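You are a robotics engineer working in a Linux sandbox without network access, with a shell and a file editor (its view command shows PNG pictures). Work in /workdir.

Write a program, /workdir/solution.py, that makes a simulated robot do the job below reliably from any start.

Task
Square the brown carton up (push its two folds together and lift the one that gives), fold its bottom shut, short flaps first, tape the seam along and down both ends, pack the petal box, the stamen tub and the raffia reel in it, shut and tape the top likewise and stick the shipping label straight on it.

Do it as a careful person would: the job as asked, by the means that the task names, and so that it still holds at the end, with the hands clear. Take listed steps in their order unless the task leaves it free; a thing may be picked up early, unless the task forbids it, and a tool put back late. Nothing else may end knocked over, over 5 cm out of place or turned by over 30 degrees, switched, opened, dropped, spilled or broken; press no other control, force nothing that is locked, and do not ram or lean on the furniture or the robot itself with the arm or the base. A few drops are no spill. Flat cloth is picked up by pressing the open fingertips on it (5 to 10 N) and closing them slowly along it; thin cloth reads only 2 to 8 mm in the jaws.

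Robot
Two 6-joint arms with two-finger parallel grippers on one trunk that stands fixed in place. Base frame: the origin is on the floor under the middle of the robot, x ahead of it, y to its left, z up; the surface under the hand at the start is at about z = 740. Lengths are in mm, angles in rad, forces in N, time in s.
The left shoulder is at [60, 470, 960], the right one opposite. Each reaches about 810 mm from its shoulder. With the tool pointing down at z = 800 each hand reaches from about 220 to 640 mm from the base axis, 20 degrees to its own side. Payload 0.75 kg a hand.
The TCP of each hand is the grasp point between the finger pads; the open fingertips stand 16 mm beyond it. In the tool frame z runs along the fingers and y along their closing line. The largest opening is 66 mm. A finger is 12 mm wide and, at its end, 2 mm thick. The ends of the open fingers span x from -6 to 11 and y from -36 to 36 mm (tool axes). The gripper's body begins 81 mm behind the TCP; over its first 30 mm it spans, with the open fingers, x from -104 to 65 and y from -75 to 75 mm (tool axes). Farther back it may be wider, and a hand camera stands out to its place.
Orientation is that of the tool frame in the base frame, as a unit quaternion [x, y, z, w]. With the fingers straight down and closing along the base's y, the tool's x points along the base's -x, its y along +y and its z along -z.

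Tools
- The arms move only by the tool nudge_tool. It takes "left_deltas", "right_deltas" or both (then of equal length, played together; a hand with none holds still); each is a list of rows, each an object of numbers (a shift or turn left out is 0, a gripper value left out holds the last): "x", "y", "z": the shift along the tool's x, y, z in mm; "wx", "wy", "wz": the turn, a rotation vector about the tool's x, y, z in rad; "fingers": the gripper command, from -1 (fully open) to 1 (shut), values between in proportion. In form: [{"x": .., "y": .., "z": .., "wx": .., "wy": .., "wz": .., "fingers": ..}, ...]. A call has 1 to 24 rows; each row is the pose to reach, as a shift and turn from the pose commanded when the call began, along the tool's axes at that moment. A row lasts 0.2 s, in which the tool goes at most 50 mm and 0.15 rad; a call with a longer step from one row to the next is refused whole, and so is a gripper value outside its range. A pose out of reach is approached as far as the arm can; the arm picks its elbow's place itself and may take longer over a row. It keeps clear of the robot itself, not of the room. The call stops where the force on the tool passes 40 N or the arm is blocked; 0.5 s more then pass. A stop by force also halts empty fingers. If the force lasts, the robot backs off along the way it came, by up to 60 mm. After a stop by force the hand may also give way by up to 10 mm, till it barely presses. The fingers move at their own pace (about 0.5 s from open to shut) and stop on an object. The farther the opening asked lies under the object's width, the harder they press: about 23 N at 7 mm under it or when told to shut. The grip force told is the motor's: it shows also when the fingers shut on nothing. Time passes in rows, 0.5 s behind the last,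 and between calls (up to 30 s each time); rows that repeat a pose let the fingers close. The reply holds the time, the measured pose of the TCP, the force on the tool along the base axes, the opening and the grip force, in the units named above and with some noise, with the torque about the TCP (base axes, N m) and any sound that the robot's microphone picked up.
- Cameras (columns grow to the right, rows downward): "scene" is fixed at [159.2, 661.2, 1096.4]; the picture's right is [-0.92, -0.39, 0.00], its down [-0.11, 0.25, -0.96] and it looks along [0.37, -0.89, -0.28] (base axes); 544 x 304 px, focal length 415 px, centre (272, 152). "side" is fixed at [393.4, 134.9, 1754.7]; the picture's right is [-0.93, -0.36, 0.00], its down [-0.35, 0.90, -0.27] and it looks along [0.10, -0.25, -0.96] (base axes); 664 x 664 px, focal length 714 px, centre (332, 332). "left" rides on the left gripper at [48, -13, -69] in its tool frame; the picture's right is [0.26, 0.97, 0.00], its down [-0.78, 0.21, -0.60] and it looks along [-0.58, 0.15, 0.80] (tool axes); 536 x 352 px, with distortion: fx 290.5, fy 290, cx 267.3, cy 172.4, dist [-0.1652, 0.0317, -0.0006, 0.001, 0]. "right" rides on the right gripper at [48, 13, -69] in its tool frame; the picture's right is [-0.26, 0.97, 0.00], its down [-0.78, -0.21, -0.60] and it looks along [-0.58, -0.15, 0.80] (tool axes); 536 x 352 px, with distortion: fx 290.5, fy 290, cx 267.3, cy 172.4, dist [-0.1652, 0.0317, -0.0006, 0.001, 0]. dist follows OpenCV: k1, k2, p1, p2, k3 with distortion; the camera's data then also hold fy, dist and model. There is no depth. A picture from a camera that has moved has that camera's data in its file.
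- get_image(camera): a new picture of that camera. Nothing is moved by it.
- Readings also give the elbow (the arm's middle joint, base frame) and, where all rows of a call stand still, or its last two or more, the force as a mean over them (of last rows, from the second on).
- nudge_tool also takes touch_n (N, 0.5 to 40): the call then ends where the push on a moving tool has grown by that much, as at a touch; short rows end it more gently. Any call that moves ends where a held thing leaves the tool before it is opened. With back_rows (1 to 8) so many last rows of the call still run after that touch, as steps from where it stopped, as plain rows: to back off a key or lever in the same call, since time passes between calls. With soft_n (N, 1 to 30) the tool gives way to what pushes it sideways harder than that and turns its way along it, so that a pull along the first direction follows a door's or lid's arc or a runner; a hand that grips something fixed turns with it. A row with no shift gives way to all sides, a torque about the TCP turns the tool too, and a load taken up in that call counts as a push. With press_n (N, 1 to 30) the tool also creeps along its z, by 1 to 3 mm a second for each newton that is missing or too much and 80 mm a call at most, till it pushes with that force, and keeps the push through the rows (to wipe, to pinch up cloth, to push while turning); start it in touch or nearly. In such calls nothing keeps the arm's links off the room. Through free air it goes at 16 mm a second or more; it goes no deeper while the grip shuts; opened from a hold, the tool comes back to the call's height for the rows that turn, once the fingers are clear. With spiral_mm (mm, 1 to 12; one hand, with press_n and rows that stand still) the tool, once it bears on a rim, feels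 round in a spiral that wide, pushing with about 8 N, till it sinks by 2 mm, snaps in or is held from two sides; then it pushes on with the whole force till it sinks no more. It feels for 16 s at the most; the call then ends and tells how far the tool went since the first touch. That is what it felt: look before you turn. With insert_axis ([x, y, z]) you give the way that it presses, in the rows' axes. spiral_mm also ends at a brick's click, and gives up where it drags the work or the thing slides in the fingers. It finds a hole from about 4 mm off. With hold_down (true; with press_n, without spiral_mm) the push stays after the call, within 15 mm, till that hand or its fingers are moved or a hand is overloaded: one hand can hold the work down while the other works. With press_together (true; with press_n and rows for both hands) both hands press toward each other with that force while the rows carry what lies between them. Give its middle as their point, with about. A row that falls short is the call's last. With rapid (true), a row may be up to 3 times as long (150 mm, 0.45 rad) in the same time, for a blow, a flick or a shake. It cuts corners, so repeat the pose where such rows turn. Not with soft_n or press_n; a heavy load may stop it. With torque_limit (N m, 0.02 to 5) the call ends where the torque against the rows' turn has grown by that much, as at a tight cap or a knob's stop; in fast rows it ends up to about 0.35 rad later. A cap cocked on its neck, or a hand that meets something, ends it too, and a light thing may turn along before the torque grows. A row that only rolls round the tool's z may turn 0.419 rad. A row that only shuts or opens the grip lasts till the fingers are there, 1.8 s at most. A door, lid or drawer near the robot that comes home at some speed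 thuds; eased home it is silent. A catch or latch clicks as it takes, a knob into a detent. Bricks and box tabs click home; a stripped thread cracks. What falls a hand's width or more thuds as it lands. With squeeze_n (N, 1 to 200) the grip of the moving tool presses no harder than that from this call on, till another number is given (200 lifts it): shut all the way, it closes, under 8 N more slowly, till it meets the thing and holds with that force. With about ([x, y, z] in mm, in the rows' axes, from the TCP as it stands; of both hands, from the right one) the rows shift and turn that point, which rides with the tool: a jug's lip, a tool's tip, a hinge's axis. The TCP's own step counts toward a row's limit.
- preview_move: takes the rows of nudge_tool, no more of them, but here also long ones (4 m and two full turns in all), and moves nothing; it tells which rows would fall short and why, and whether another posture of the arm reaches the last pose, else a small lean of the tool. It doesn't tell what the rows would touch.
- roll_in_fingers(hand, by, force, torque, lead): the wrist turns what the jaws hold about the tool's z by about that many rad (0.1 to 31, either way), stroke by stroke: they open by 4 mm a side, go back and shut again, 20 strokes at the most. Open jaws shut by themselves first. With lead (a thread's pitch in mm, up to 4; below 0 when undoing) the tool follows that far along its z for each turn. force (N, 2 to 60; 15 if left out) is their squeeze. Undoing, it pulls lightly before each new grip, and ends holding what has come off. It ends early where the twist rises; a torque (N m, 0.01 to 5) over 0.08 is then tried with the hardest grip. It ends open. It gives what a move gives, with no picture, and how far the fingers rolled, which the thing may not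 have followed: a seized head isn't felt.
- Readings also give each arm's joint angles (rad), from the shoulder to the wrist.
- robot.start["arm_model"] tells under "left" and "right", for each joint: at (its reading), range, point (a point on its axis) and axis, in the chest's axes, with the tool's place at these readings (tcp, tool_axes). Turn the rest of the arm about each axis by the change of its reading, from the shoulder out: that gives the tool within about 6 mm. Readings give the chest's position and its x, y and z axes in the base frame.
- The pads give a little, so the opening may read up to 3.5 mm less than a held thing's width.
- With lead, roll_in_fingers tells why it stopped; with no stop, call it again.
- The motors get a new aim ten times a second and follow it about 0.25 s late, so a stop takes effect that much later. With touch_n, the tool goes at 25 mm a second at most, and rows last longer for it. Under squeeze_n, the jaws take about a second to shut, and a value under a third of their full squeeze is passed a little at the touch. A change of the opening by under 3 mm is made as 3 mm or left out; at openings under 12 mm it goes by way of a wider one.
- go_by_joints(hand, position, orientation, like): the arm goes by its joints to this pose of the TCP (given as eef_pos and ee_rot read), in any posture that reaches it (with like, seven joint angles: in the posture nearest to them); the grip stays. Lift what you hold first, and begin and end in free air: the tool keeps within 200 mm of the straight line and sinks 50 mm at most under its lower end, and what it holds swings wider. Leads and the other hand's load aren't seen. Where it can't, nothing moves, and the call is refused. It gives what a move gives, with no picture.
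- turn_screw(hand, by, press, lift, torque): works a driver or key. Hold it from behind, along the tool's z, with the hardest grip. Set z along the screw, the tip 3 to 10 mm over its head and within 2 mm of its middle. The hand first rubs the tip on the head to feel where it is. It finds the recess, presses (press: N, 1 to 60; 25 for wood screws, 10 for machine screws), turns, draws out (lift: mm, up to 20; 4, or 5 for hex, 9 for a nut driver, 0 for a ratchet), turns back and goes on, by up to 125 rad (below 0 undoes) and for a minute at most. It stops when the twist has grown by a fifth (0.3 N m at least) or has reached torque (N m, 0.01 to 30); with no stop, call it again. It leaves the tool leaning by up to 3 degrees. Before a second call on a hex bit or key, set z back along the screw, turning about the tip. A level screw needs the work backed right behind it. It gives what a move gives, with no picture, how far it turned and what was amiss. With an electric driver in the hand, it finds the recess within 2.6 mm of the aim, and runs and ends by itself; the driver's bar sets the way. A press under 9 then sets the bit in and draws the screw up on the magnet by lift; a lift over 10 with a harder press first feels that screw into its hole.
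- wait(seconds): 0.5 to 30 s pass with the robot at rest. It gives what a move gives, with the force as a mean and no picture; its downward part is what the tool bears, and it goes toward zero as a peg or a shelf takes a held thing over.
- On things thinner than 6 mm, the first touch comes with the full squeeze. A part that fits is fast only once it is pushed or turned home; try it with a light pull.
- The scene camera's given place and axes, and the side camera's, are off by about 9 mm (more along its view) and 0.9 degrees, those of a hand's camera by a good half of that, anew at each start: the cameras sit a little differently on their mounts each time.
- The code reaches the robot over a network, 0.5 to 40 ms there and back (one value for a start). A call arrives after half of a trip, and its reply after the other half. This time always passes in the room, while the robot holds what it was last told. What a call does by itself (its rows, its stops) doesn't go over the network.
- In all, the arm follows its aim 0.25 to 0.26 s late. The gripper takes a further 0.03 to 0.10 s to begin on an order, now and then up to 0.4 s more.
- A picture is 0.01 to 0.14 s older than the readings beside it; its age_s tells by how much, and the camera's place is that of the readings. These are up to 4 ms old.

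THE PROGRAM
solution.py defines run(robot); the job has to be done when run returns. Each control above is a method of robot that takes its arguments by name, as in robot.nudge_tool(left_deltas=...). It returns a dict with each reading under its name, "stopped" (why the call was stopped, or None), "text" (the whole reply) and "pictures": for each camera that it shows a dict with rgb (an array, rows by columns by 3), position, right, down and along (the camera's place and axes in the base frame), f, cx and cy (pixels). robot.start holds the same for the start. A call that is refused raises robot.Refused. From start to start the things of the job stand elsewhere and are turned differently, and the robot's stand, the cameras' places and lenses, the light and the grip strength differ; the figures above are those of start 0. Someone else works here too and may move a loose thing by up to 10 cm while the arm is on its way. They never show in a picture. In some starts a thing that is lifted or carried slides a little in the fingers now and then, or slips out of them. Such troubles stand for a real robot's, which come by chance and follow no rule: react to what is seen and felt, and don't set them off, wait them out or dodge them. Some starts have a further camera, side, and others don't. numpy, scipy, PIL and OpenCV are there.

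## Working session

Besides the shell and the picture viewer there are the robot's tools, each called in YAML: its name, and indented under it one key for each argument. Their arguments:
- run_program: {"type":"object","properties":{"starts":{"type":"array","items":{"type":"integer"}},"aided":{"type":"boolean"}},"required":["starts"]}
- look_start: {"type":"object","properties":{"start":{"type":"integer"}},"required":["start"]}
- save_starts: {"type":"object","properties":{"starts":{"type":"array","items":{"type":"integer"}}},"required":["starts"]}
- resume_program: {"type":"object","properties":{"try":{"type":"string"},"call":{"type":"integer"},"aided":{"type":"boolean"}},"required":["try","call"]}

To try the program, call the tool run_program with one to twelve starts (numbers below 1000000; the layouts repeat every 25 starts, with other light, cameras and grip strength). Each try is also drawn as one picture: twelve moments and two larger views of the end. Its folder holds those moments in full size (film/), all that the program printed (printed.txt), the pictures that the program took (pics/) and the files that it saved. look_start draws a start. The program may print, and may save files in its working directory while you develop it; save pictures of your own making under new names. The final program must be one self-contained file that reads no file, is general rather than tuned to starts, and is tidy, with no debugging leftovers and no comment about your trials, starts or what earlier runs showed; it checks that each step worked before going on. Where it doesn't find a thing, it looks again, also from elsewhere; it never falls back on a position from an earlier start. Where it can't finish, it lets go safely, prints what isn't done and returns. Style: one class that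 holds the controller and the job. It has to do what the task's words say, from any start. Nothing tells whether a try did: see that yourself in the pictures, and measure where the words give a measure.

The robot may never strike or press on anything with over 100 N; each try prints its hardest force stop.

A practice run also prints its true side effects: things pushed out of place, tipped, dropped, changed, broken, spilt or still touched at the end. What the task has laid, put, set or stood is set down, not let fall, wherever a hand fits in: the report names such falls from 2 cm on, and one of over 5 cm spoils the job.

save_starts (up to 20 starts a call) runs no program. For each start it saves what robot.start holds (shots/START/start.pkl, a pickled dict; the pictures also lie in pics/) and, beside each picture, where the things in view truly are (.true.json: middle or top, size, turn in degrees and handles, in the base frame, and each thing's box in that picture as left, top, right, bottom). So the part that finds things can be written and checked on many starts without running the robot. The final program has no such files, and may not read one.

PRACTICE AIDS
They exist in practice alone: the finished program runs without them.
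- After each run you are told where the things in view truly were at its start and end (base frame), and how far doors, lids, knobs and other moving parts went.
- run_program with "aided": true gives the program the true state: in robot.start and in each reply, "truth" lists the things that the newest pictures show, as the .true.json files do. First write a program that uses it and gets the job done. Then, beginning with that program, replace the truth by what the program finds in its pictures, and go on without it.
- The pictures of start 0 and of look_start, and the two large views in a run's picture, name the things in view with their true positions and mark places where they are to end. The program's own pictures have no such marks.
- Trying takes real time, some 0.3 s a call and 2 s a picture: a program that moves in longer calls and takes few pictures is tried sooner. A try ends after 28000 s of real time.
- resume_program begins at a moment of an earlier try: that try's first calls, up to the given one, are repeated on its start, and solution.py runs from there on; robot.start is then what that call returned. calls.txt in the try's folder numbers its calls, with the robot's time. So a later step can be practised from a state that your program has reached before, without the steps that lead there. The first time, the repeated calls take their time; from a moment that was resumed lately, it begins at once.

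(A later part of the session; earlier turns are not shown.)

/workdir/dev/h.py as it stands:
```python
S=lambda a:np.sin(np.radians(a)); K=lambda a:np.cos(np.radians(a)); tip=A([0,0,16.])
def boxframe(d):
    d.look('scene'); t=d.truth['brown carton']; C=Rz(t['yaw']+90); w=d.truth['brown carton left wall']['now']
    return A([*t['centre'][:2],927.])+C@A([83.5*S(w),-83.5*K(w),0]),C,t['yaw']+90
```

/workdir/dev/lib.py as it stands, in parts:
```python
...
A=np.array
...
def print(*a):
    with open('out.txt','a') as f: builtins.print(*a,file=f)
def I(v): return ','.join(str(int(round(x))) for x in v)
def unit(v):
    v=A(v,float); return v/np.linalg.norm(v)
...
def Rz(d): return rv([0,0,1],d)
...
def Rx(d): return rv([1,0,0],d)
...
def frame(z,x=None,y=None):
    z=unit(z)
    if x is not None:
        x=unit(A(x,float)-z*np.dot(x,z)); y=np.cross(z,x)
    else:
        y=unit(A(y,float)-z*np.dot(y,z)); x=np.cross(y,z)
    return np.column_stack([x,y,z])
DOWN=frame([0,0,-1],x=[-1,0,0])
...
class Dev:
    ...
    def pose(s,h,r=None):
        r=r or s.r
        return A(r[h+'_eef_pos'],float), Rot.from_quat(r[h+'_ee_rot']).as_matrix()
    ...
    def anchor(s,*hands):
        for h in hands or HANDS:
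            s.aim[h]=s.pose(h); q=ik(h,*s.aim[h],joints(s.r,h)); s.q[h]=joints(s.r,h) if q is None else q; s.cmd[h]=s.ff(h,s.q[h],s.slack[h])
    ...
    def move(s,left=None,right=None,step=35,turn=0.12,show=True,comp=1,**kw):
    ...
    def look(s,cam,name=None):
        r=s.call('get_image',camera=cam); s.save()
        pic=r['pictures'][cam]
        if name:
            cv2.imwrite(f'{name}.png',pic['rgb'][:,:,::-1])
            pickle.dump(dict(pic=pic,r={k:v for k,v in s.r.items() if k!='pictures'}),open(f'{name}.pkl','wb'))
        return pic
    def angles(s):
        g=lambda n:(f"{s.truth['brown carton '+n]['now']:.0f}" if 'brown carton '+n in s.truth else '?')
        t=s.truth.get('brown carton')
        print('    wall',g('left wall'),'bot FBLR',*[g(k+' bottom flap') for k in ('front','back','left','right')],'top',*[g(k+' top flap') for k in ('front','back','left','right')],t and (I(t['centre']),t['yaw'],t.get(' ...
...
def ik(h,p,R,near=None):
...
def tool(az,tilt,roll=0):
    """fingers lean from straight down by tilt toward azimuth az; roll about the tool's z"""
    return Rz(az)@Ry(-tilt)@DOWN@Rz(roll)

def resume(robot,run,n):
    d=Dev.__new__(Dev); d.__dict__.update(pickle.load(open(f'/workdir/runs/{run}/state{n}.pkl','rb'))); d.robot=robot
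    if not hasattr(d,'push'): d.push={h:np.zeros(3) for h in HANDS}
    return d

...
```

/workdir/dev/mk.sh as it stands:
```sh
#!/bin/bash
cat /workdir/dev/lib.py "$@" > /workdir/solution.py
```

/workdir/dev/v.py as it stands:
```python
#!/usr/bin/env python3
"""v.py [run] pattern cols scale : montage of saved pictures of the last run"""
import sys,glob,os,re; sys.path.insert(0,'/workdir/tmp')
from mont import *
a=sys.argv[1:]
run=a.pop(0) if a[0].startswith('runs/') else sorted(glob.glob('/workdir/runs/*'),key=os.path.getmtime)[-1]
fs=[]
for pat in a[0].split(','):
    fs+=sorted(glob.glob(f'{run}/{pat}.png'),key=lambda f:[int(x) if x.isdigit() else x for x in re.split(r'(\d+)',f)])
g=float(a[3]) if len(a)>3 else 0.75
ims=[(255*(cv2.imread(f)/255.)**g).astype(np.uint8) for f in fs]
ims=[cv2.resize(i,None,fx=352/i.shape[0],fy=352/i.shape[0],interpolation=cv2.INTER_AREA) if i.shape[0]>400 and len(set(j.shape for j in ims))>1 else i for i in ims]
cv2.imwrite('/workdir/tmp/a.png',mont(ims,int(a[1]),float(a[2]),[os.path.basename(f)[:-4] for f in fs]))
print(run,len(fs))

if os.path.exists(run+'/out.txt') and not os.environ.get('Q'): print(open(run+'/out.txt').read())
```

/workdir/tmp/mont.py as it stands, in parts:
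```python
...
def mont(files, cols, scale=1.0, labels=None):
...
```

View /workdir/tmp/b.png

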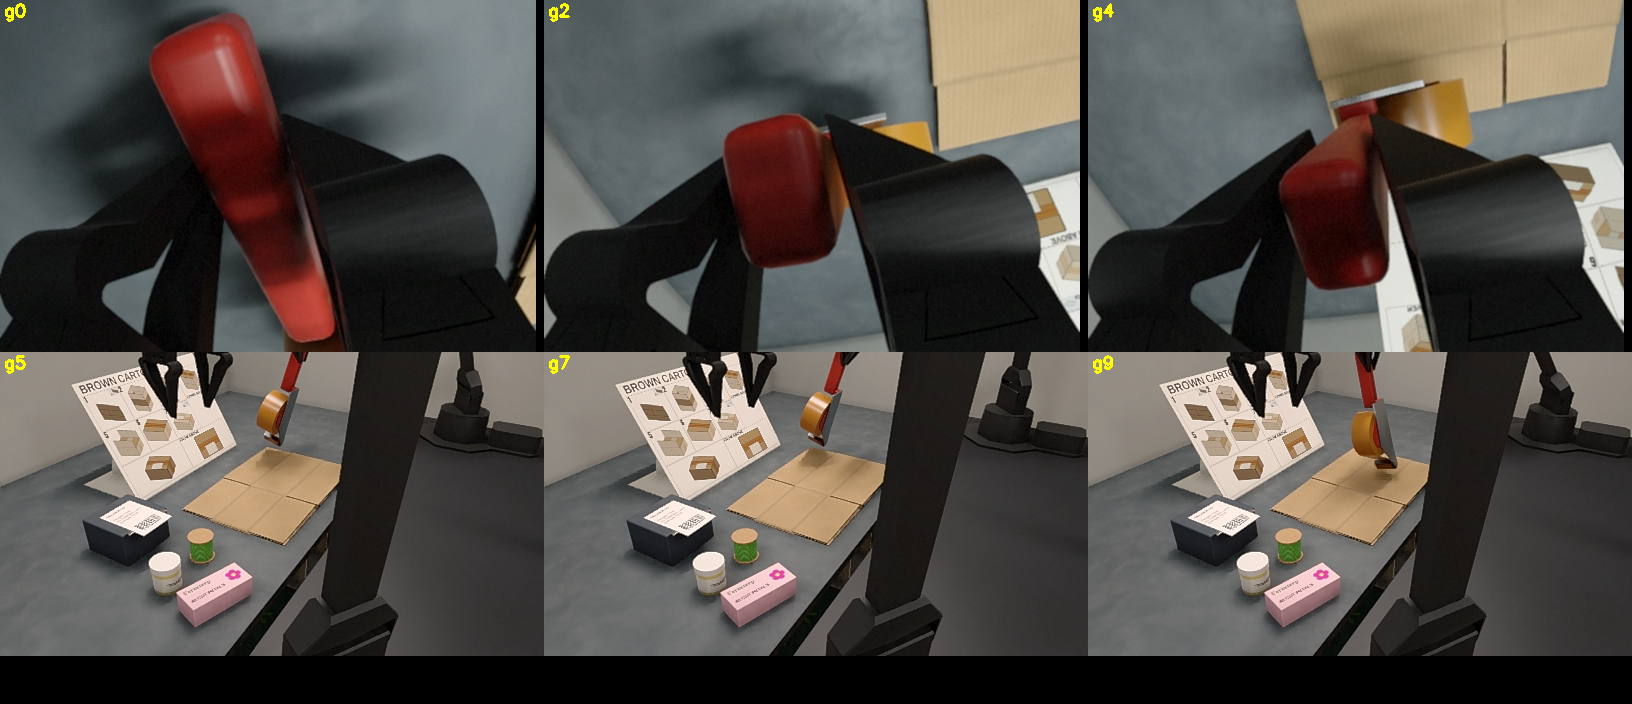

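View /workdir/tmp/a.png

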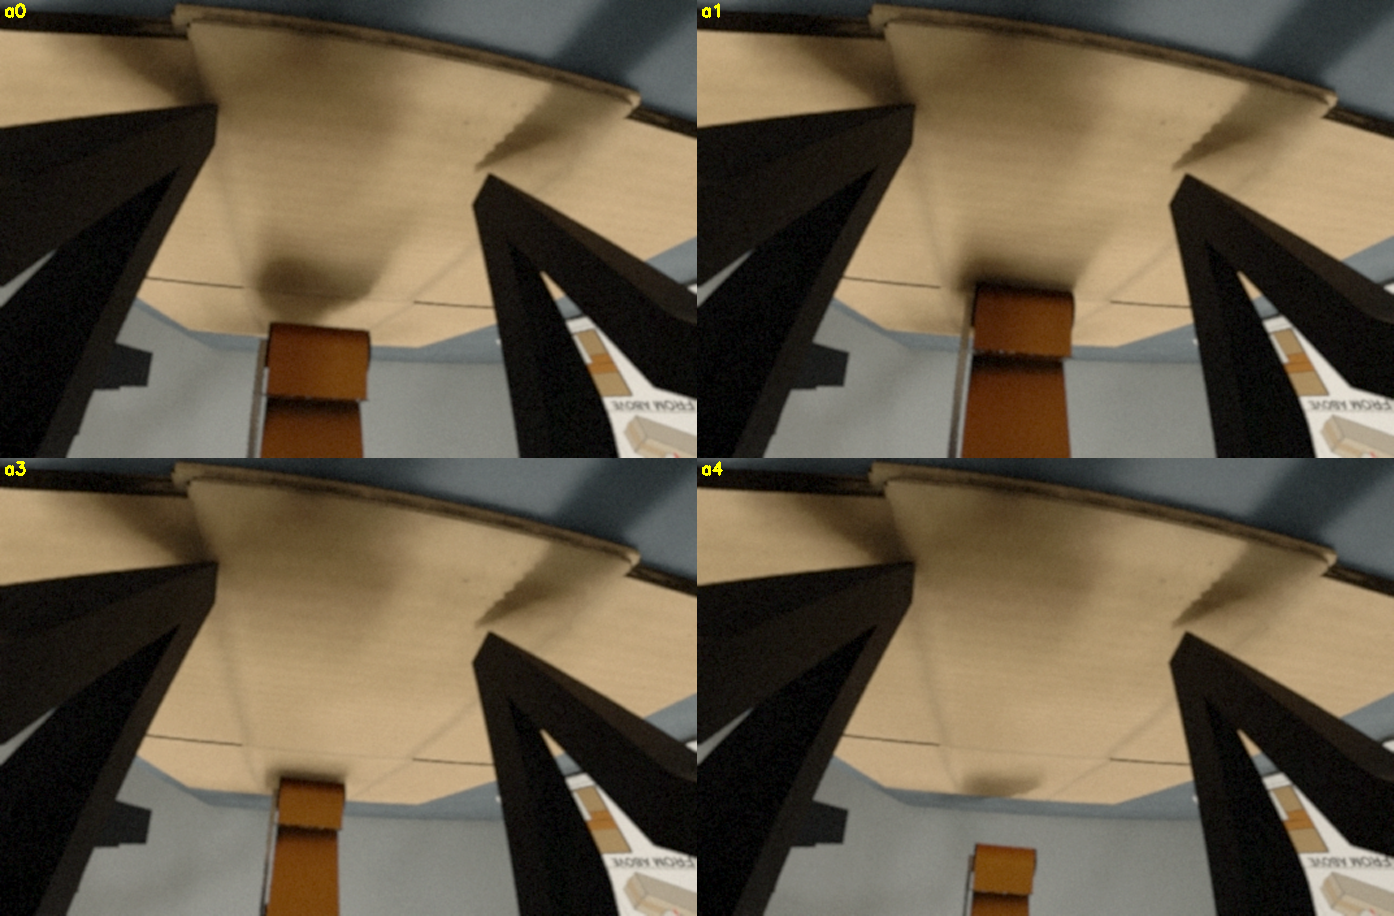

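```bash
cd /workdir; cat tmp/ortho.py; cat tmp/mont.py; ls runs | head -20; ls runs/012* runs/011* | grep png | head -40; python3 - <<'E'
import pickle
L=pickle.load(open('tmp/layouts.pkl','rb'))
for i in range(25):
    g=L[i].get('red tape gun'); c=L[i].get('brown carton')
    print(i,c and (c['centre'][:2],c['yaw']),g and (g['centre'],g['yaw'],g.get('handles')))
E
```

```text
import numpy as np, cv2, pickle
def project(pic,P):
    P=np.asarray(P,float); d=P-pic['position']
    z=d@pic['along']; x=d@pic['right']/z; y=d@pic['down']/z
    ok=z>1
    if 'dist' in pic:
        k1,k2,p1,p2,k3=pic['dist']; r2=x*x+y*y; ok&=r2<2.2
        g=1+k1*r2+k2*r2**2+k3*r2**3
        x,y=x*g+2*p1*x*y+p2*(r2+2*x*x), y*g+p1*(r2+2*y*y)+2*p2*x*y
    u=pic['f']*x+pic['cx']; v=pic.get('fy',pic['f'])*y+pic['cy']
    return np.stack([np.where(ok,u,-1e4),np.where(ok,v,-1e4)],-1)
def ortho(pic,z,x0=150,x1=850,y0=-750,y1=450,mm=2.0,grid=100):
    xs=np.arange(x1,x0,-mm); ys=np.arange(y1,y0,-mm)
    X,Y=np.meshgrid(xs,ys,indexing='ij')
    uv=project(pic,np.stack([X,Y,np.full_like(X,z)],-1)).astype(np.float32)-0.5
    im=cv2.remap(pic['rgb'][:,:,::-1],uv[...,0],uv[...,1],cv2.INTER_CUBIC)
    if grid:
        o=im.copy()
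        for x in range(int(np.ceil(x0/grid))*grid,int(x1),grid):
            r=int(round((x1-x)/mm)); cv2.line(o,(0,r),(im.shape[1],r),(255,255,0),1); cv2.putText(im,str(x),(0,r-2),0,0.35,(0,255,255));cv2.putText(o,str(x),(0,r-2),0,0.35,(0,255,255))
        for y in range(int(np.ceil(y0/grid))*grid,int(y1),grid):
            c=int(round((y1-y)/mm)); cv2.line(o,(c,0),(c,im.shape[0]),(255,255,0),1); cv2.putText(im,str(y),(c+1,10),0,0.35,(0,255,255));cv2.putText(o,str(y),(c+1,10),0,0.35,(0,255,255))
        im=cv2.addWeighted(im,0.75,o,0.25,0)
    return im
import cv2, numpy as np, sys
def mont(files, cols, scale=1.0, labels=None):
    ims=[]
    for i,f in enumerate(files):
        im=cv2.imread(f) if isinstance(f,str) else f
        if im is None: im=np.zeros_like(ims[0]) if ims else np.zeros((100,100,3),np.uint8)
        else:
            im=cv2.resize(im,None,fx=scale,fy=scale,interpolation=cv2.INTER_AREA if scale<1 else cv2.INTER_CUBIC)
        if labels: cv2.putText(im,str(labels[i]),(4,16),cv2.FONT_HERSHEY_SIMPLEX,0.55,(0,255,255),2)
        ims.append(im)
    h=max(i.shape[0] for i in ims); w=max(i.shape[1] for i in ims)
    rows=(len(ims)+cols-1)//cols
    M=np.zeros((rows*h,cols*w,3),np.uint8)
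    for k,im in enumerate(ims):
        M[(k//cols)*h:(k//cols)*h+im.shape[0],(k%cols)*w:(k%cols)*w+im.shape[1]]=im
    return M
003_start10
004_start10
005_start9
006_start9
007_start9
008_start9
009_start9
010_start9
011_start22
012_start22
013_start22
014_start22
015_start22
016_start22
017_start22
018_start22
018_start47
019_start22
020_start9
021_start9
film.png
g1.png
g2.png
g3.png
g4.png
g5.png
g6.png
g7.png
g8.png
film.png
g1.png
g2.png
g3.png
g4.png
g6.png
g7.png
g8.png
g9.png
0 ([514.0, -193.0], -102.0) None
1 ([392.0, -128.0], -73.0) None
2 ([435.0, -215.0], -90.0) None
3 ([535.0, -165.0], -90.0) ([560.0, -570.0, 769.0], 0.0, [[466.0, -587.0, 769.0]])
4 ([481.0, -191.0], -87.0) None
5 ([434.0, -282.0], -63.0) ([516.0, -620.0, 769.0], -14.0, [[421.0, -615.0, 769.0]])
6 ([499.0, -199.0], -75.0) None
7 ([458.0, -187.0], -89.0) None
8 ([395.0, -196.0], -91.0) None
9 ([433.0, -36.0], -104.0) None
10 ([485.0, -115.0], -90.0) ([510.0, -519.0, 769.0], 0.0, [[416.0, -537.0, 769.0]])
11 ([516.0, -50.0], -86.0) None
12 ([476.0, -81.0], -79.0) None
13 ([484.0, -89.0], -86.0) None
14 ([447.0, -156.0], -88.0) None
15 ([500.0, -205.0], -105.0) None
16 ([403.0, -209.0], -60.0) None
17 ([507.0, -146.0], -96.0) None
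18 ([388.0, -218.0], -90.0) None
19 ([385.0, -165.0], -90.0) None
20 ([489.0, -201.0], -79.0) None
21 ([452.0, -134.0], -65.0) ([468.0, -564.0, 769.0], 10.0, [[379.0, -597.0, 769.0]])
22 ([435.0, -15.0], -90.0) ([460.0, -419.0, 769.0], 0.0, [[366.0, -437.0, 769.0]])
23 ([531.0, -194.0], -94.0) None
24 ([435.0, -107.0], -82.0) None
```

```bash
cd /workdir; Q=1 python3 dev/v.py runs/010_start9 '*' 4 0.8 ; cp tmp/a.png tmp/b.png; ls runs/00[4-9]*/ | grep png | tr '\n' ' '; Q=1 python3 dev/v.py runs/011_start22 'g*' 4 0.8
```

```text
runs/010_start9 14
film.png g1.png g2.png g3.png g4.png g5.png g6.png g7.png a1.png a2.png a3.png a4.png b0.png b1.png b2.png b3.png b4.png b5.png b6.png b7.png b8.png b9.png film.png b0.png b1.png b2.png b3.png b4.png b5.png b6.png b7.png b8.png b9.png film.png a0.png a1.png a2.png b0.png b1.png b2.png c0.png c1.png c2.png film.png b1.png b2.png b3.png b4.png b5.png b6.png b8.png b9.png film.png b0.png b1.png b2.png b3.png b4.png b5.png b6.png b7.png b8.png b9.png film.png runs/011_start22 8
```

View /workdir/tmp/a.png

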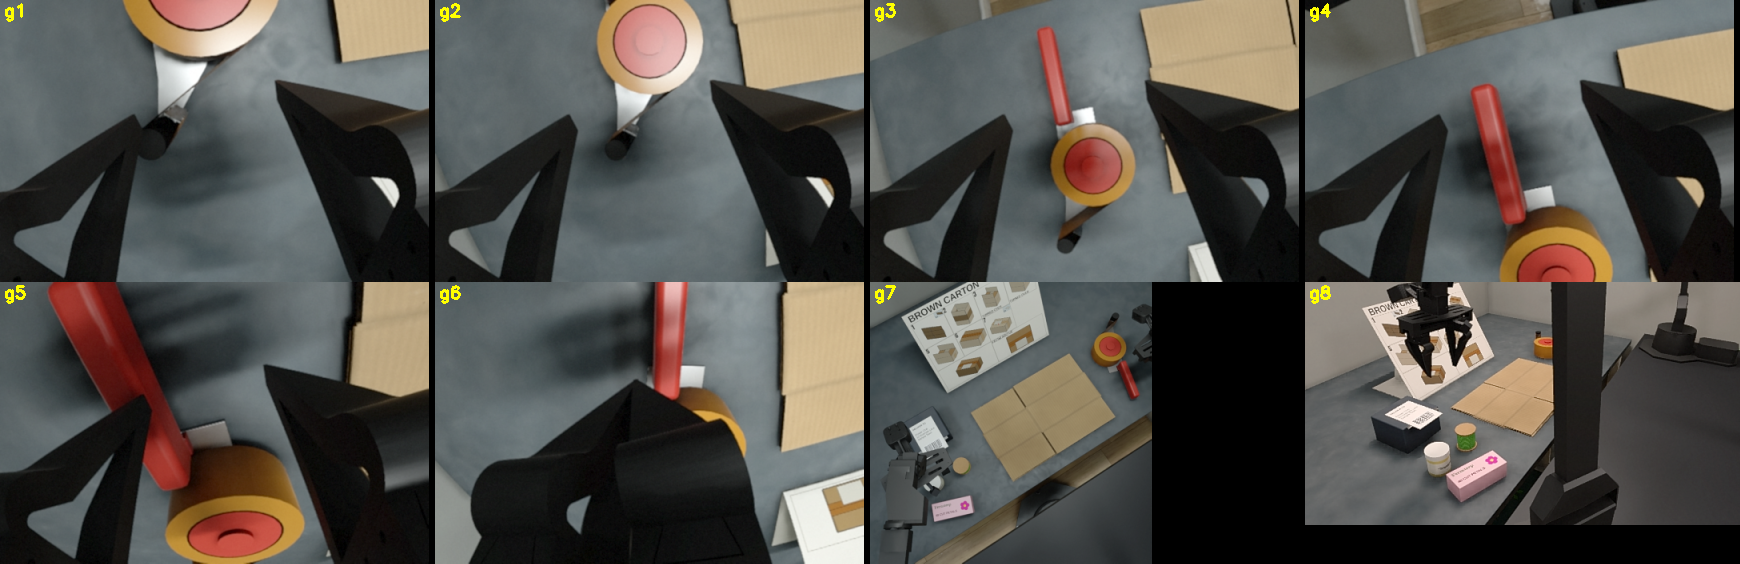

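```bash
cd /workdir; python3 - <<'E'
import cv2,numpy as np,pickle,sys,glob
sys.path.insert(0,'tmp'); from mont import mont
ims=[]
for f,b in (('runs/011_start22/g1.png',(130,30,330,230)),('runs/011_start22/g2.png',(150,60,320,230)),('runs/011_start22/g3.png',(190,190,350,350))):
    im=cv2.imread(f)[b[1]:b[3],b[0]:b[2]]; im=cv2.resize(im,(600,600),interpolation=cv2.INTER_CUBIC); ims.append((255*(im/255.)**0.6).astype(np.uint8))
cv2.imwrite('tmp/a.png',mont(ims,3))
E
```

```text
(no output)
```

View /workdir/tmp/a.png

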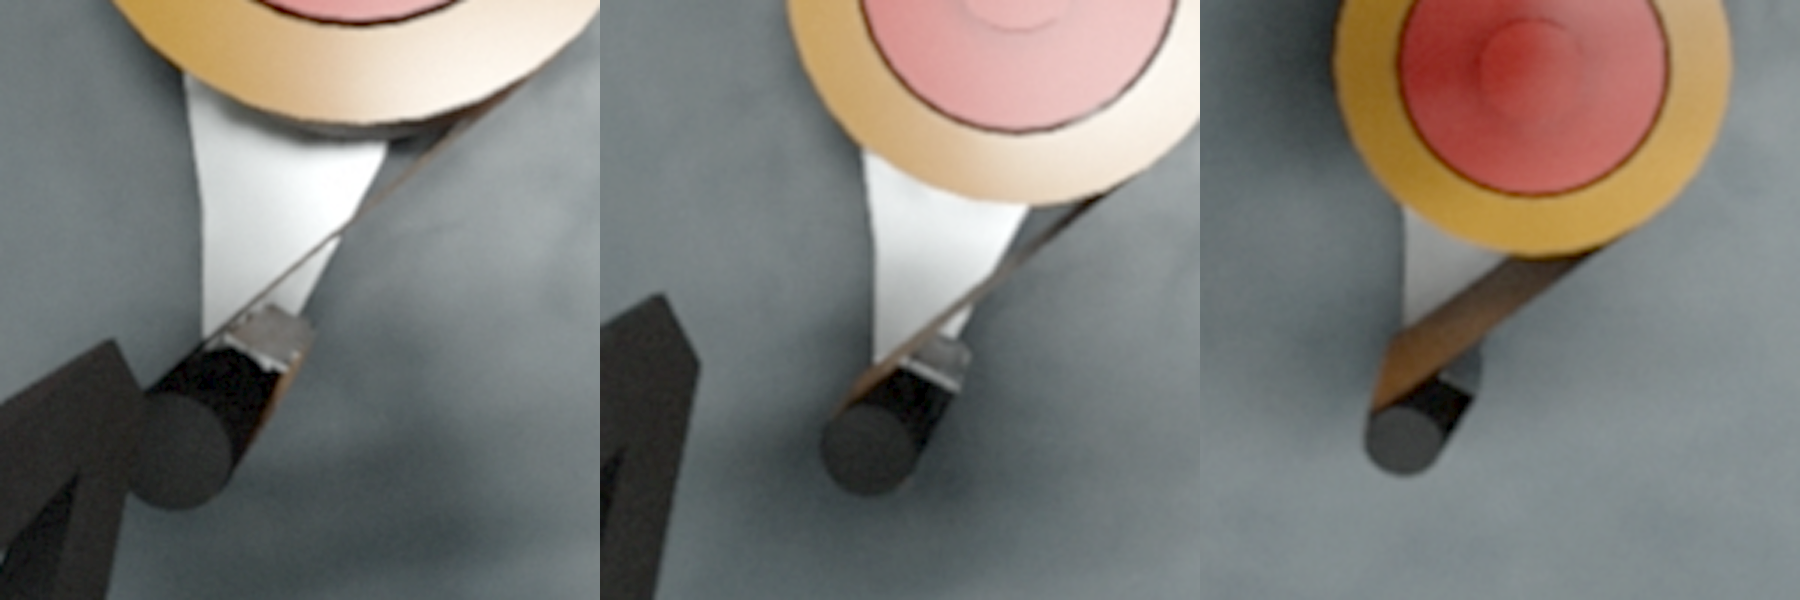

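```bash
cd /workdir; cat >> dev/h.py <<'E'
def gunpose(d,h='right'):
    """roller centre and gun axes in the tool frame, from truth"""
    t=d.truth['red tape gun']; p,R=d.pose(h); v=R.T@(A(t['centre'])-t['handles'][0])
    gy=A([0,np.sign(v[1]),0.]); gx=unit(v*[1,0,1]); G=np.column_stack([gx,gy,np.cross(gx,gy)])
    hp=R.T@(A(t['handles'][0])-p); rol=hp+236*gx-32.5*gy
    print('   gun: handle in tool',I(hp),'v',I(v),'angle',round(np.degrees(np.arctan2(-gx[0],gx[2]))),'roller',I(p+R@rol),[k for k in d.truth if 'tape' in k and 'gun' not in k] or '')
    return rol,G
E
cat > dev/e25.py <<'E'
def run(robot):
    d=resume(robot,'042_start9',200)
    d.move(right=(A([400,-440,950.]),DOWN,-1)); d.anchor('right'); d.look('right','a0')
    t=d.truth.get('red tape gun',dict(handles=[[366,-457,769]],yaw=0)); print(t)
    Y=Rz(t['yaw']); g=A(t['handles'][0])+Y@A([44,0,-2]); R=Y@DOWN
    d.move(right=[(g+[0,0,60],R)]); d.anchor('right'); d.look('right','a1')
    d.move(right=[(g,R)],step=15); d.move(right=[(None,None,1)]*3); d.look('right','a2'); gunpose(d)
    k=3
    for seq in ([10,20],[30,40],[50,60]):
        d.push['right']=A([0,0,4.])
        d.move(right=[(g+Y@A([190*(1-K(a))*0.5,0,190*S(a)]),R) for a in seq],step=15)
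        d.look('right',f'a{k}'); gunpose(d); k+=1
    d.move(right=(g+[0,0,300],R),step=20); d.look('right','a6'); d.look('scene','a7'); gunpose(d)
E
dev/mk.sh dev/h.py dev/e25.py; tail -3 runs/042_start9/calls.txt | cut -c1-150
```

```text
198 250.0 s nudge_tool
199 250.0 s get_image
200 250.0 s get_image
```

resume_program:
  try: "042_start9"
  call: 200
  aided: true

```text
start 9: the program ran to its end; ended at 265 s after 16 calls; force stops 0; side effects: carton back bottom is still touched; carton front bottom is still touched; tape gun is still touched; picture: runs/043_start9/film.png
truly, at the start (base frame, mm): brown carton middle [433.0, -36.0, 742.0], turned -104.0 degrees; petal box middle [319.0, 286.0, 760.0], turned -106.0 degrees; brown carton inside top [390.0, -25.0, 828.0], turned -104.0 degrees; stamen tub middle [453.0, 343.0, 769.0], turned -90.0 degrees; raffia reel middle [442.0, 235.0, 765.0], turned -84.0 degrees; shipping label middle [560.0, 308.0, 815.0], turned -118.0 degrees; brown carton left bottom flap middle [354.0, 19.0, 749.0], turned to 0.0 degrees (shut 90.0, open 0.0); brown carton front bottom flap middle [342.0, -14.0, 742.0], turned to 0.0 degrees (shut 90.0, open 0.0); brown carton left wall middle [441.0, -2.0, 749.0], turned to 2.0 degrees (shut 90.0, open 0.0); brown carton back bottom flap middle [302.0, -179.0, 752.0], turned to 0.0 degrees (shut 90.0, open 0.0); brown carton back wall middle [393.0, -201.0, 752.0], turned to 178.0 degrees (shut 90.0, open 0.0); brown carton left top flap middle [529.0, -23.0, 749.0], turned to 0.0 degrees (shut 90.0, open 0.0); brown carton front top flap middle [524.0, -58.0, 742.0], turned to 0.0 degrees (shut 90.0, open 0.0); brown carton back top flap middle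 [484.0, -223.0, 752.0], turned to 0.0 degrees (shut 90.0, open 0.0); label feeder middle [583.0, 296.0, 777.0], turned -118.0 degrees; carton leaflet middle [776.0, -47.0, 873.0], turned -77.0 degrees
truly, at the end (base frame, mm): brown carton middle [317.0, -120.0, 876.0], turned -85.0 degrees; petal box middle [319.0, 286.0, 760.0], turned -106.0 degrees; brown carton inside top [403.0, -112.0, 921.0], turned -85.0 degrees; stamen tub middle [453.0, 343.0, 769.0], turned -90.0 degrees; raffia reel middle [440.0, 237.0, 765.0], turned -85.0 degrees; shipping label middle [560.0, 308.0, 815.0], turned -118.0 degrees; brown carton front bottom flap middle [360.0, -116.0, 929.0], turned to 87.9 degrees (shut 90.0, open 0.0); brown carton back bottom flap middle [447.0, -106.0, 927.0], turned to 90.3 degrees (shut 90.0, open 0.0); brown carton left bottom flap middle [396.0, -33.0, 923.0], turned to 90.0 degrees (shut 90.0, open 0.0); red tape gun middle [552.0, -490.0, 1029.0], turned 12.0 degrees; brown carton right bottom flap middle [410.0, -189.0, 923.0], turned to 90.0 degrees (shut 90.0, open 0.0); brown carton back wall middle [490.0, -102.0, 876.0], turned to 89.7 degrees (shut 90.0, open 0.0); brown carton left wall middle [392.0, 10.0, 876.0], turned to 90.3 degrees (shut 90.0, open 0.0); brown carton right wall middle [415.0, -232.0, 876.0], turned to 90.3 degrees (shut 90.0, open 0.0); brown carton front top flap middle [314.0, -120.0, 783.0], turned to -3.6 degrees (shut 90.0, open 0.0); brown carton back top flap middle [486.0, -103.0, 783.0], turned to 4.4 degrees (shut 90.0, open 0.0)
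truly, parts that move: brown carton left bottom flap turns from 90 (shut) to 0 (open) degrees: 0 at the start, 0 to 90 on the way, 90 at the end; brown carton front bottom flap turns from 90 (shut) to 0 (open) degrees: 0 at the start, 0 to 87.9 on the way, 87.9 at the end; brown carton left wall turns from 90 (shut) to 0 (open) degrees: 2 at the start, 2 to 92.1 on the way, 90.3 at the end; brown carton back bottom flap turns from 90 (shut) to 0 (open) degrees: 0 at the start, -9.5 to 90.3 on the way, 90.3 at the end; brown carton back wall turns from 90 (shut) to 0 (open) degrees: 178 at the start, 87.9 to 178 on the way, 89.7 at the end; brown carton left top flap turns from 90 (shut) to 0 (open) degrees: 0 at the start, 0 to 0 on the way, 0 at the end; brown carton front top flap turns from 90 (shut) to 0 (open) degrees: 0 at the start, -4.7 to 7.4 on the way, -3.6 at the end; brown carton back top flap turns from 90 (shut) to 0 (open) degrees: 0 at the start, -3 to 5.5 on the way, 4.4 at the end
```

```bash
cd /workdir; python3 dev/v.py 'a*' 4 0.8
```

```text
/workdir/runs/043_start9 8
[201] r p=399,-440,943 e=-1,0,-7 F=0,0,2
{'name': 'red tape gun', 'centre': [550.0, -487.0, 769.0], 'size': [307.0, 125.0, 58.0], 'yaw': 9.0, 'tilt': 0, 'foot_top_z': [740.0, 798.0], 'handles': [[461.0, -519.0, 769.0]]}
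[203] r p=502,-510,831 e=-2,2,4 F=-7,1,2
[205] r p=505,-514,764 e=1,-1,-3 F=0,1,3
[206] r p=506,-513,764 e=1,-1,-3 F=2,0,8 w=23.2 g=24
   gun: handle in tool 45,-3,-6 v -93,19,0 angle 90 roller 700,-517,769 
[208] r p=510,-513,822 e=0,-2,-10 F=-1,0,-9 w=22.0 g=24
   gun: handle in tool 39,0,-16 v -92,12,25 angle 75 roller 701,-515,774 
[210] r p=526,-510,879 e=-1,-1,-11 F=0,0,-8 w=22.0 g=24
   gun: handle in tool 28,-2,-26 v -77,17,52 angle 56 roller 696,-517,771 
[212] r p=552,-506,929 e=1,-1,-2 F=-10,0,-6 w=21.8 g=24
   gun: handle in tool 28,-2,-26 v -77,19,52 angle 56 roller 723,-513,823 
[214] r p=507,-516,1056 e=2,-4,-11 F=1,0,-9 w=21.8 g=24
   gun: handle in tool 28,-3,-26 v -77,21,52 angle 56 roller 676,-524,947 
```

View /workdir/tmp/a.png

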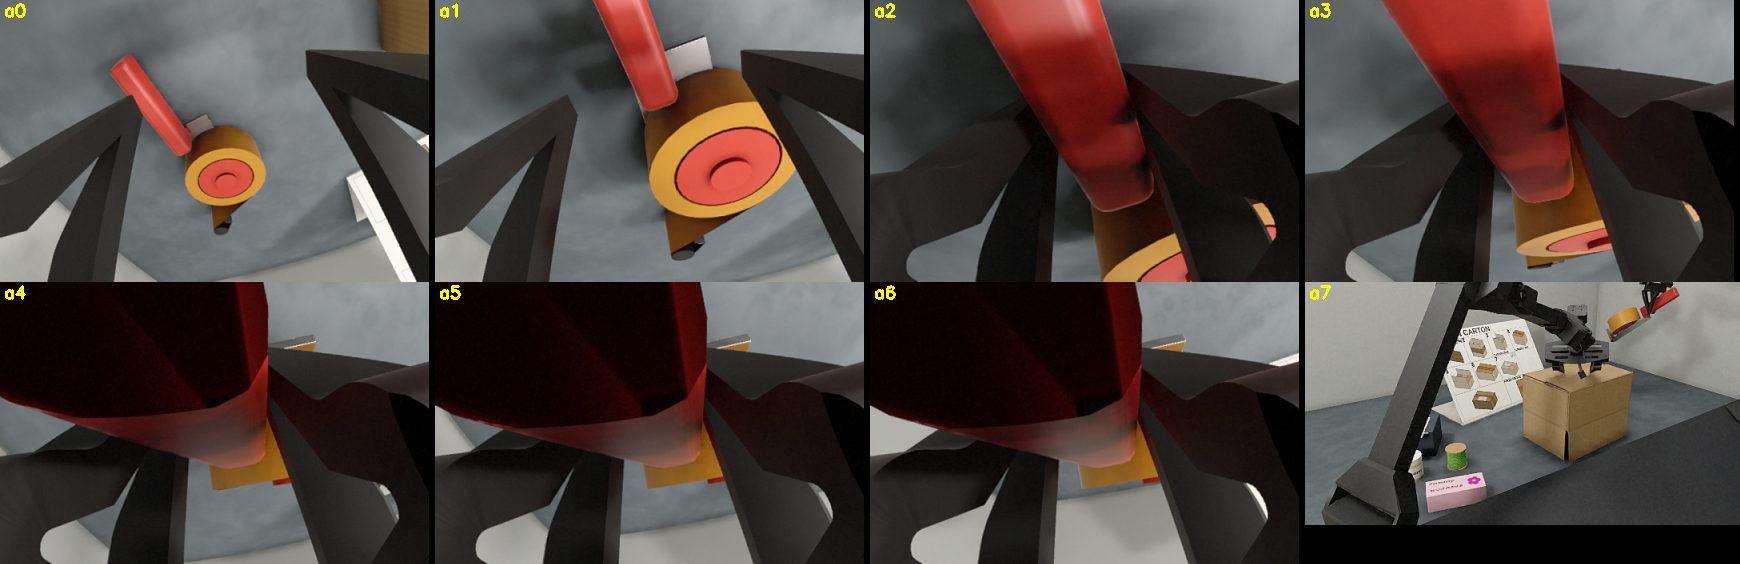

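```bash
cd /workdir; ls shots/9/pics; cat > dev/e26.py <<'E'
def run(robot):
    d=resume(robot,'043_start9',216)
    rol,G=gunpose(d); c,C,th=boxframe(d)
    p=A([450,-440,1100.])
    d.move(right=[(p,DOWN),(p,tool(90,0)),(p,tool(180,0))]); gunpose(d)
    def P(y,z,phi,x=0):
        W=C@Rx(-phi)@frame([-1,0,0],x=[0,0,-1]); R=W@G.T
        return (c+C@A([x,y,z])-R@rol,R)
    d.move(right=[P(-230,0,0)],turn=0.08); d.move(right=P(-150,-45,10),step=15); d.anchor('right'); d.look('scene','a0'); d.look('left','b0'); rol,G=gunpose(d)
    d.move(right=P(-140,-45,10),step=5); d.look('left'); gunpose(d)
    d.push['right']=C@A([0,4,4.]); d.move(right=P(-131,-45,10),step=3); d.look('scene','a1'); d.look('left','b1'); gunpose(d); d.angles()
    d.move(right=P(-131,0,10),step=5); d.look('scene','a2'); d.look('left','b2'); gunpose(d); d.angles()
    d.push['right']=C@A([0,4,-2.]); d.move(right=[P(-128,8,10),P(-120,11,10),P(-90,11,10)],step=4); d.look('scene','a3'); d.look('left','b3'); gunpose(d); d.angles()
    d.move(right=[P(-90,40,10)],step=4); d.look('scene','a4'); d.look('left','b4'); gunpose(d); d.angles()
E
dev/mk.sh dev/h.py dev/e26.py; tail -1 runs/043_start9/calls.txt; V=1 python3 dev/mock.py 043_start9 216 | tail -5
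```

```text
000_left.json
000_left.png
000_left.true.json
000_right.json
000_right.png
000_right.true.json
000_scene.json
000_scene.png
000_scene.true.json
000_side.json
000_side.png
000_side.true.json
216 264.6 s get_image
AssertionError: ('reach', 'right', array([ 450., -440., 1100.]), array([ 0.1,  0.1,  1.3,  0. ,  1.7, -3.1]))

   gun: handle in tool 28,-3,-26 v -77,21,52 angle 56 roller 676,-524,947 
  TEXT 217 ['']
```

```bash
cd /workdir; sed -i "s/(p,tool(180,0))/(p+[-20,60,20],tool(165,0))/; s/d.look('left','b\([0-9]\)')/d.look('left','b\1'); d.look('side','c\1')/g" dev/e26.py; dev/mk.sh dev/h.py dev/e26.py;  V=1 python3 dev/mock.py 043_start9 216 | grep -v TEXT | head -12
```

```text
    try: runpy.run_path('/workdir/solution.py')['run'](Mock(r,truth)); print('mock ok')
         ~~~~~~~~~~~~~~~~~~~~~~~~~~~~~~~~~~~~~~~~~~~~~^^^^^^^^^^^^^^^
  File "/workdir/solution.py", line 219, in run
    d.move(right=P(-140,-45,10),step=5); d.look('left'); gunpose(d)
    ~~~~~~^^^^^^^^^^^^^^^^^^^^^^^^^^^^^
  File "/workdir/solution.py", line 88, in move
    assert q is not None and (q>LO).all() and (q<HI).all(),('reach',h,aim[0],q)
           ^^^^^^^^^^^^^^^^^^^^^^^^^^^^^^^^^^^^^^^^^^^^^^^
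AssertionError: ('reach', 'right', array([ 424.6, -300. , 1087.6]), array([ 0.6, -0.3,  2.1, -0.4,  0.6, -3.1]))

   gun: handle in tool 28,-3,-26 v -77,21,52 angle 56 roller 676,-524,947 
[219] r p=432,-382,1110 e=2,-2,-10 F=0,0,0 w=21.8 g=24
```

```bash
cd /workdir; cat > tmp/t.py <<'E'
exec(open('dev/lib.py').read()); exec(open('dev/h.py').read()); import builtins; print=builtins.print
gx=A([-S(56),0,K(56)]); gy=A([0,1,0.]); G=np.column_stack([gx,gy,np.cross(gx,gy)]); rol=A([28,-3,-26])+236*gx-32.5*gy
c=A([404,-111,927.]); C=Rz(5)
for y,z,phi in ((-230,0,0),(-150,-45,10),(-131,0,10),(-90,11,10),(-90,11,30),(0,11,30)):
    W=C@Rx(-phi)@frame([-1,0,0],x=[0,0,-1]); R=W@G.T; p=c+C@A([0,y,z])-R@rol
    print(y,z,phi,I(p),np.degrees(ik('right',p,R)))
E
python3 tmp/t.py
```

```text
-230 0 0 433,-375,1125 [  21.2  -25.7  119.3  -24.5   33.8 -150.1]
-150 -45 10 423,-260,1083 [  47.5  -11.3  115.3  -57.5   48.5 -113.4]
-131 0 10 421,-242,1128 [  50.2  -10.3  105.5  -52.6   55.7 -120.5]
-90 11 10 418,-201,1139 [  55.1   -4.7   97.5  -52.9   61.1 -119.3]
-90 11 30 412,-132,1127 [  64.4   12.1   81.1  -61.1   78.  -127.9]
0 11 30 404,-42,1127 [  69.6   30.1   53.2  -60.4   87.4 -133.9]
```

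resume_program:
  try: "043_start9"
  call: 216
  aided: true

```text
start 9: the program ran to its end; ended at 288 s after 26 calls; force stops 0; side effects: carton back bottom is still touched; carton front bottom is still touched; tape gun is still touched; picture: runs/044_start9/film.png
truly, at the start (base frame, mm): brown carton middle [433.0, -36.0, 742.0], turned -104.0 degrees; petal box middle [319.0, 286.0, 760.0], turned -106.0 degrees; brown carton inside top [390.0, -25.0, 828.0], turned -104.0 degrees; stamen tub middle [453.0, 343.0, 769.0], turned -90.0 degrees; raffia reel middle [442.0, 235.0, 765.0], turned -84.0 degrees; shipping label middle [560.0, 308.0, 815.0], turned -118.0 degrees; brown carton left bottom flap middle [354.0, 19.0, 749.0], turned to 0.0 degrees (shut 90.0, open 0.0); brown carton front bottom flap middle [342.0, -14.0, 742.0], turned to 0.0 degrees (shut 90.0, open 0.0); brown carton left wall middle [441.0, -2.0, 749.0], turned to 2.0 degrees (shut 90.0, open 0.0); brown carton back bottom flap middle [302.0, -179.0, 752.0], turned to 0.0 degrees (shut 90.0, open 0.0); brown carton back wall middle [393.0, -201.0, 752.0], turned to 178.0 degrees (shut 90.0, open 0.0); brown carton left top flap middle [529.0, -23.0, 749.0], turned to 0.0 degrees (shut 90.0, open 0.0); brown carton front top flap middle [524.0, -58.0, 742.0], turned to 0.0 degrees (shut 90.0, open 0.0); brown carton back top flap middle [484.0, -223.0, 752.0], turned to 0.0 degrees (shut 90.0, open 0.0); label feeder middle [583.0, 296.0, 777.0], turned -118.0 degrees; carton leaflet middle [776.0, -47.0, 873.0], turned -77.0 degrees
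truly, at the end (base frame, mm): brown carton middle [309.0, -120.0, 876.0], turned -85.0 degrees; petal box middle [319.0, 286.0, 760.0], turned -106.0 degrees; brown carton inside top [395.0, -112.0, 921.0], turned -85.0 degrees; stamen tub middle [453.0, 343.0, 769.0], turned -90.0 degrees; raffia reel middle [440.0, 237.0, 765.0], turned -85.0 degrees; shipping label middle [560.0, 308.0, 815.0], turned -118.0 degrees; brown carton back bottom flap middle [438.0, -107.0, 927.0], turned to 90.3 degrees (shut 90.0, open 0.0); brown carton front bottom flap middle [352.0, -116.0, 928.0], turned to 88.6 degrees (shut 90.0, open 0.0); brown carton left bottom flap middle [388.0, -33.0, 923.0], turned to 90.0 degrees (shut 90.0, open 0.0); red tape gun middle [406.0, -211.0, 1104.0], turned -97.0 degrees; brown carton right bottom flap middle [402.0, -190.0, 923.0], turned to 90.0 degrees (shut 90.0, open 0.0); brown carton back wall middle [481.0, -103.0, 876.0], turned to 89.8 degrees (shut 90.0, open 0.0); brown carton left wall middle [384.0, 10.0, 876.0], turned to 90.2 degrees (shut 90.0, open 0.0); brown carton right wall middle [407.0, -233.0, 876.0], turned to 90.2 degrees (shut 90.0, open 0.0); brown carton front top flap middle [310.0, -120.0, 783.0], turned to 1.9 degrees (shut 90.0, open 0.0); brown carton back top flap middle [482.0, -103.0, 783.0], turned to -1.2 degrees (shut 90.0, open 0.0)
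truly, parts that move: brown carton left bottom flap turns from 90 (shut) to 0 (open) degrees: 0 at the start, 0 to 90 on the way, 90 at the end; brown carton front bottom flap turns from 90 (shut) to 0 (open) degrees: 0 at the start, 0 to 88.6 on the way, 88.6 at the end; brown carton left wall turns from 90 (shut) to 0 (open) degrees: 2 at the start, 2 to 90.3 on the way, 90.2 at the end; brown carton back bottom flap turns from 90 (shut) to 0 (open) degrees: 0 at the start, 0 to 90.3 on the way, 90.3 at the end; brown carton back wall turns from 90 (shut) to 0 (open) degrees: 178 at the start, 89.7 to 178 on the way, 89.8 at the end; brown carton left top flap turns from 90 (shut) to 0 (open) degrees: 0 at the start, 0 to 0 on the way, 0 at the end; brown carton front top flap turns from 90 (shut) to 0 (open) degrees: 0 at the start, -3.9 to 1.9 on the way, 1.9 at the end; brown carton back top flap turns from 90 (shut) to 0 (open) degrees: 0 at the start, -1.2 to 4.7 on the way, -1.2 at the end
```

```bash
cd /workdir; python3 dev/v.py 'a*,b*,c*' 5 0.7
```

```text
/workdir/runs/044_start9 15
   gun: handle in tool 28,-3,-26 v -77,21,52 angle 56 roller 676,-524,947 
[219] r p=431,-382,1116 e=1,-2,-4 F=0,0,-9 w=21.8 g=24
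   gun: handle in tool 27,1,-27 v -76,11,57 angle 53 roller 283,-310,1001 
[220] r p=431,-379,1121 e=2,-2,-5 F=7,1,-2 w=21.8 g=24
[221] r p=419,-262,1079 e=0,-1,-5 F=-3,-6,-6 w=21.8 g=24
   gun: handle in tool 16,9,-24 v -77,10,53 angle 55 roller 411,-274,869 
[225] r p=424,-243,1092 e=2,-5,0 F=-3,-9,-8 w=21.8 g=24
   gun: handle in tool 15,9,-24 v -77,11,54 angle 55 roller 415,-264,881 
  TEXT 227 ['heard: rip']
[227] r p=422,-231,1091 e=1,-2,-1 F=-4,-10,-6 w=22.3 g=24
   gun: handle in tool 15,6,-23 v -77,15,54 angle 55 roller 414,-253,880 
    wall 90 bot FBLR 88 90 90 90 top -3 4 0 1 ('316,-120,876', -85.0, 90)
  TEXT 231 ['heard: rip']
[231] r p=422,-230,1136 e=1,-1,-1 F=0,-3,-8 w=22.6 g=24
   gun: handle in tool 15,4,-24 v -75,16,55 angle 54 roller 418,-249,925 
    wall 90 bot FBLR 88 90 90 90 top -3 4 0 1 ('316,-120,876', -85.0, 90)
  TEXT 235 ['heard: rip']
[235] r p=420,-192,1144 e=2,-4,-4 F=0,-12,-8 w=24.9 g=24
   gun: handle in tool 14,0,-22 v -74,27,53 angle 54 roller 413,-213,930 
    wall 90 bot FBLR 88 90 90 90 top 2 -1 0 1 ('309,-120,876', -85.0, 90)
  TEXT 239 ['heard: rip']
[239] r p=414,-182,1168 e=-4,6,-9 F=-4,-7,-8 w=21.8 g=24
   gun: handle in tool 16,6,-23 v -78,10,53 angle 56 roller 402,-194,957 
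    wall 90 bot FBLR 89 90 90 90 top 2 -1 0 1 ('309,-120,876', -85.0, 90)
```

View /workdir/tmp/a.png

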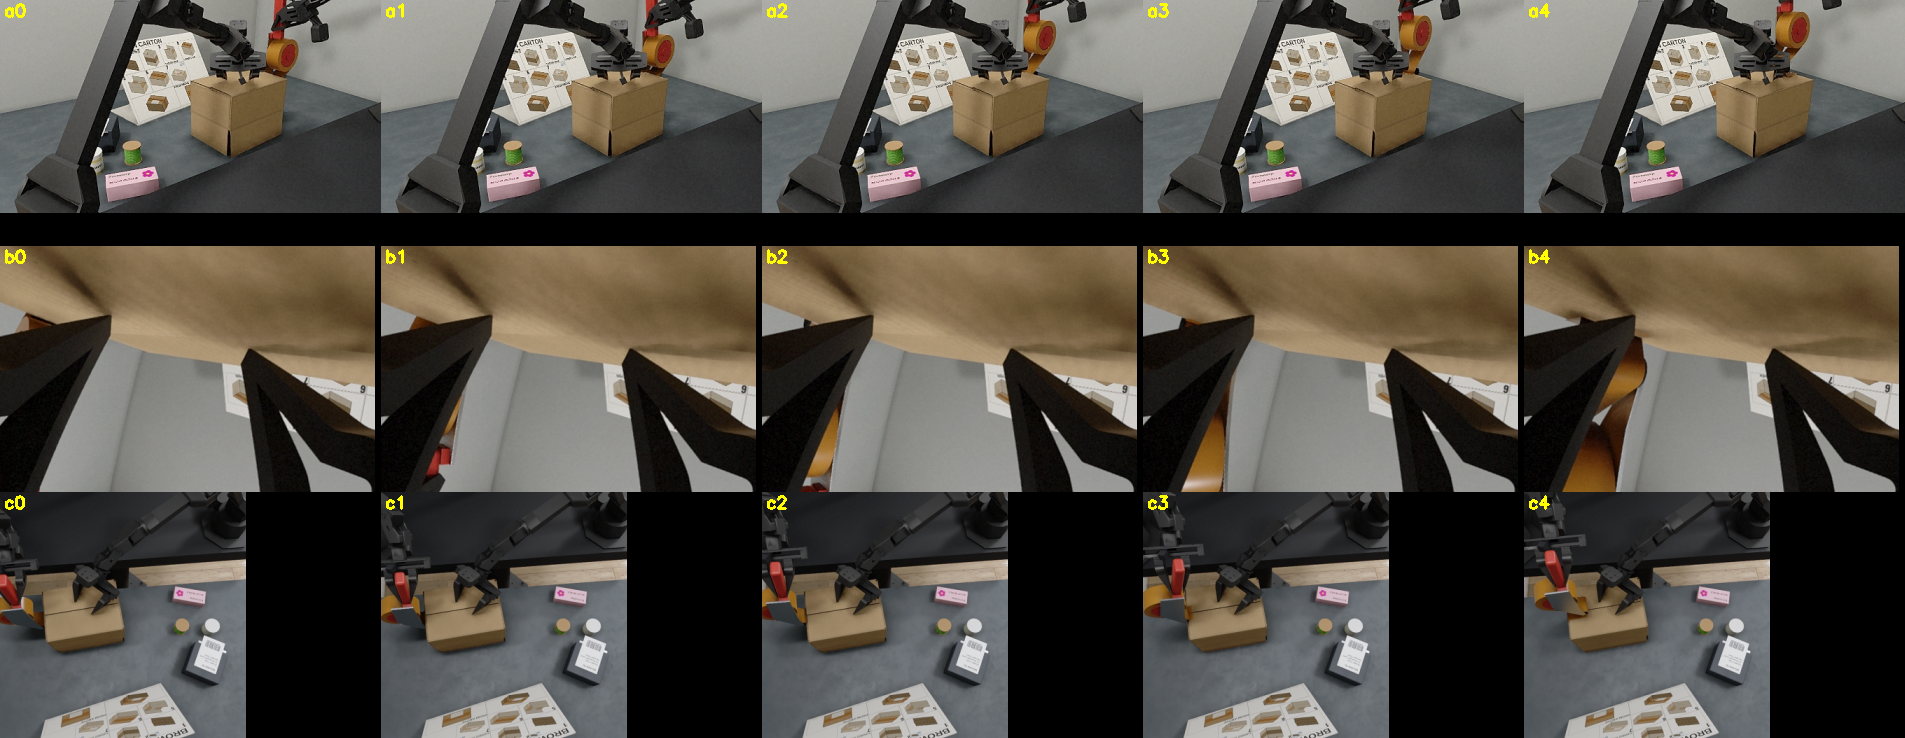

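```bash
cd /workdir; cat > dev/z.py <<'E'
#!/usr/bin/env python3
"""z.py [run] cols scale name:x0,y0,x1,y1 ... : zoomed crops"""
import sys,glob,os; sys.path.insert(0,'/workdir/tmp')
from mont import *
a=sys.argv[1:]
run=a.pop(0) if a[0].startswith('runs/') else sorted(glob.glob('/workdir/runs/*'),key=os.path.getmtime)[-1]
ims=[];L=[]
for s in a[2:]:
    ns,b=s.split(':'); b=[int(v) for v in b.split(',')]
    for n in ns.split(','):
        im=cv2.imread(f'{run}/{n}.png')[b[1]:b[3],b[0]:b[2]]; ims.append((255*(im/255.)**0.7).astype(np.uint8)); L.append(n)
cv2.imwrite('/workdir/tmp/a.png',mont(ims,int(a[0]),float(a[1]),L))
E
python3 dev/z.py 3 2.6 c2,c3,c4:0,180,220,420 a2,a3,a4:260,0,480,200
```

```text
(no output)
```

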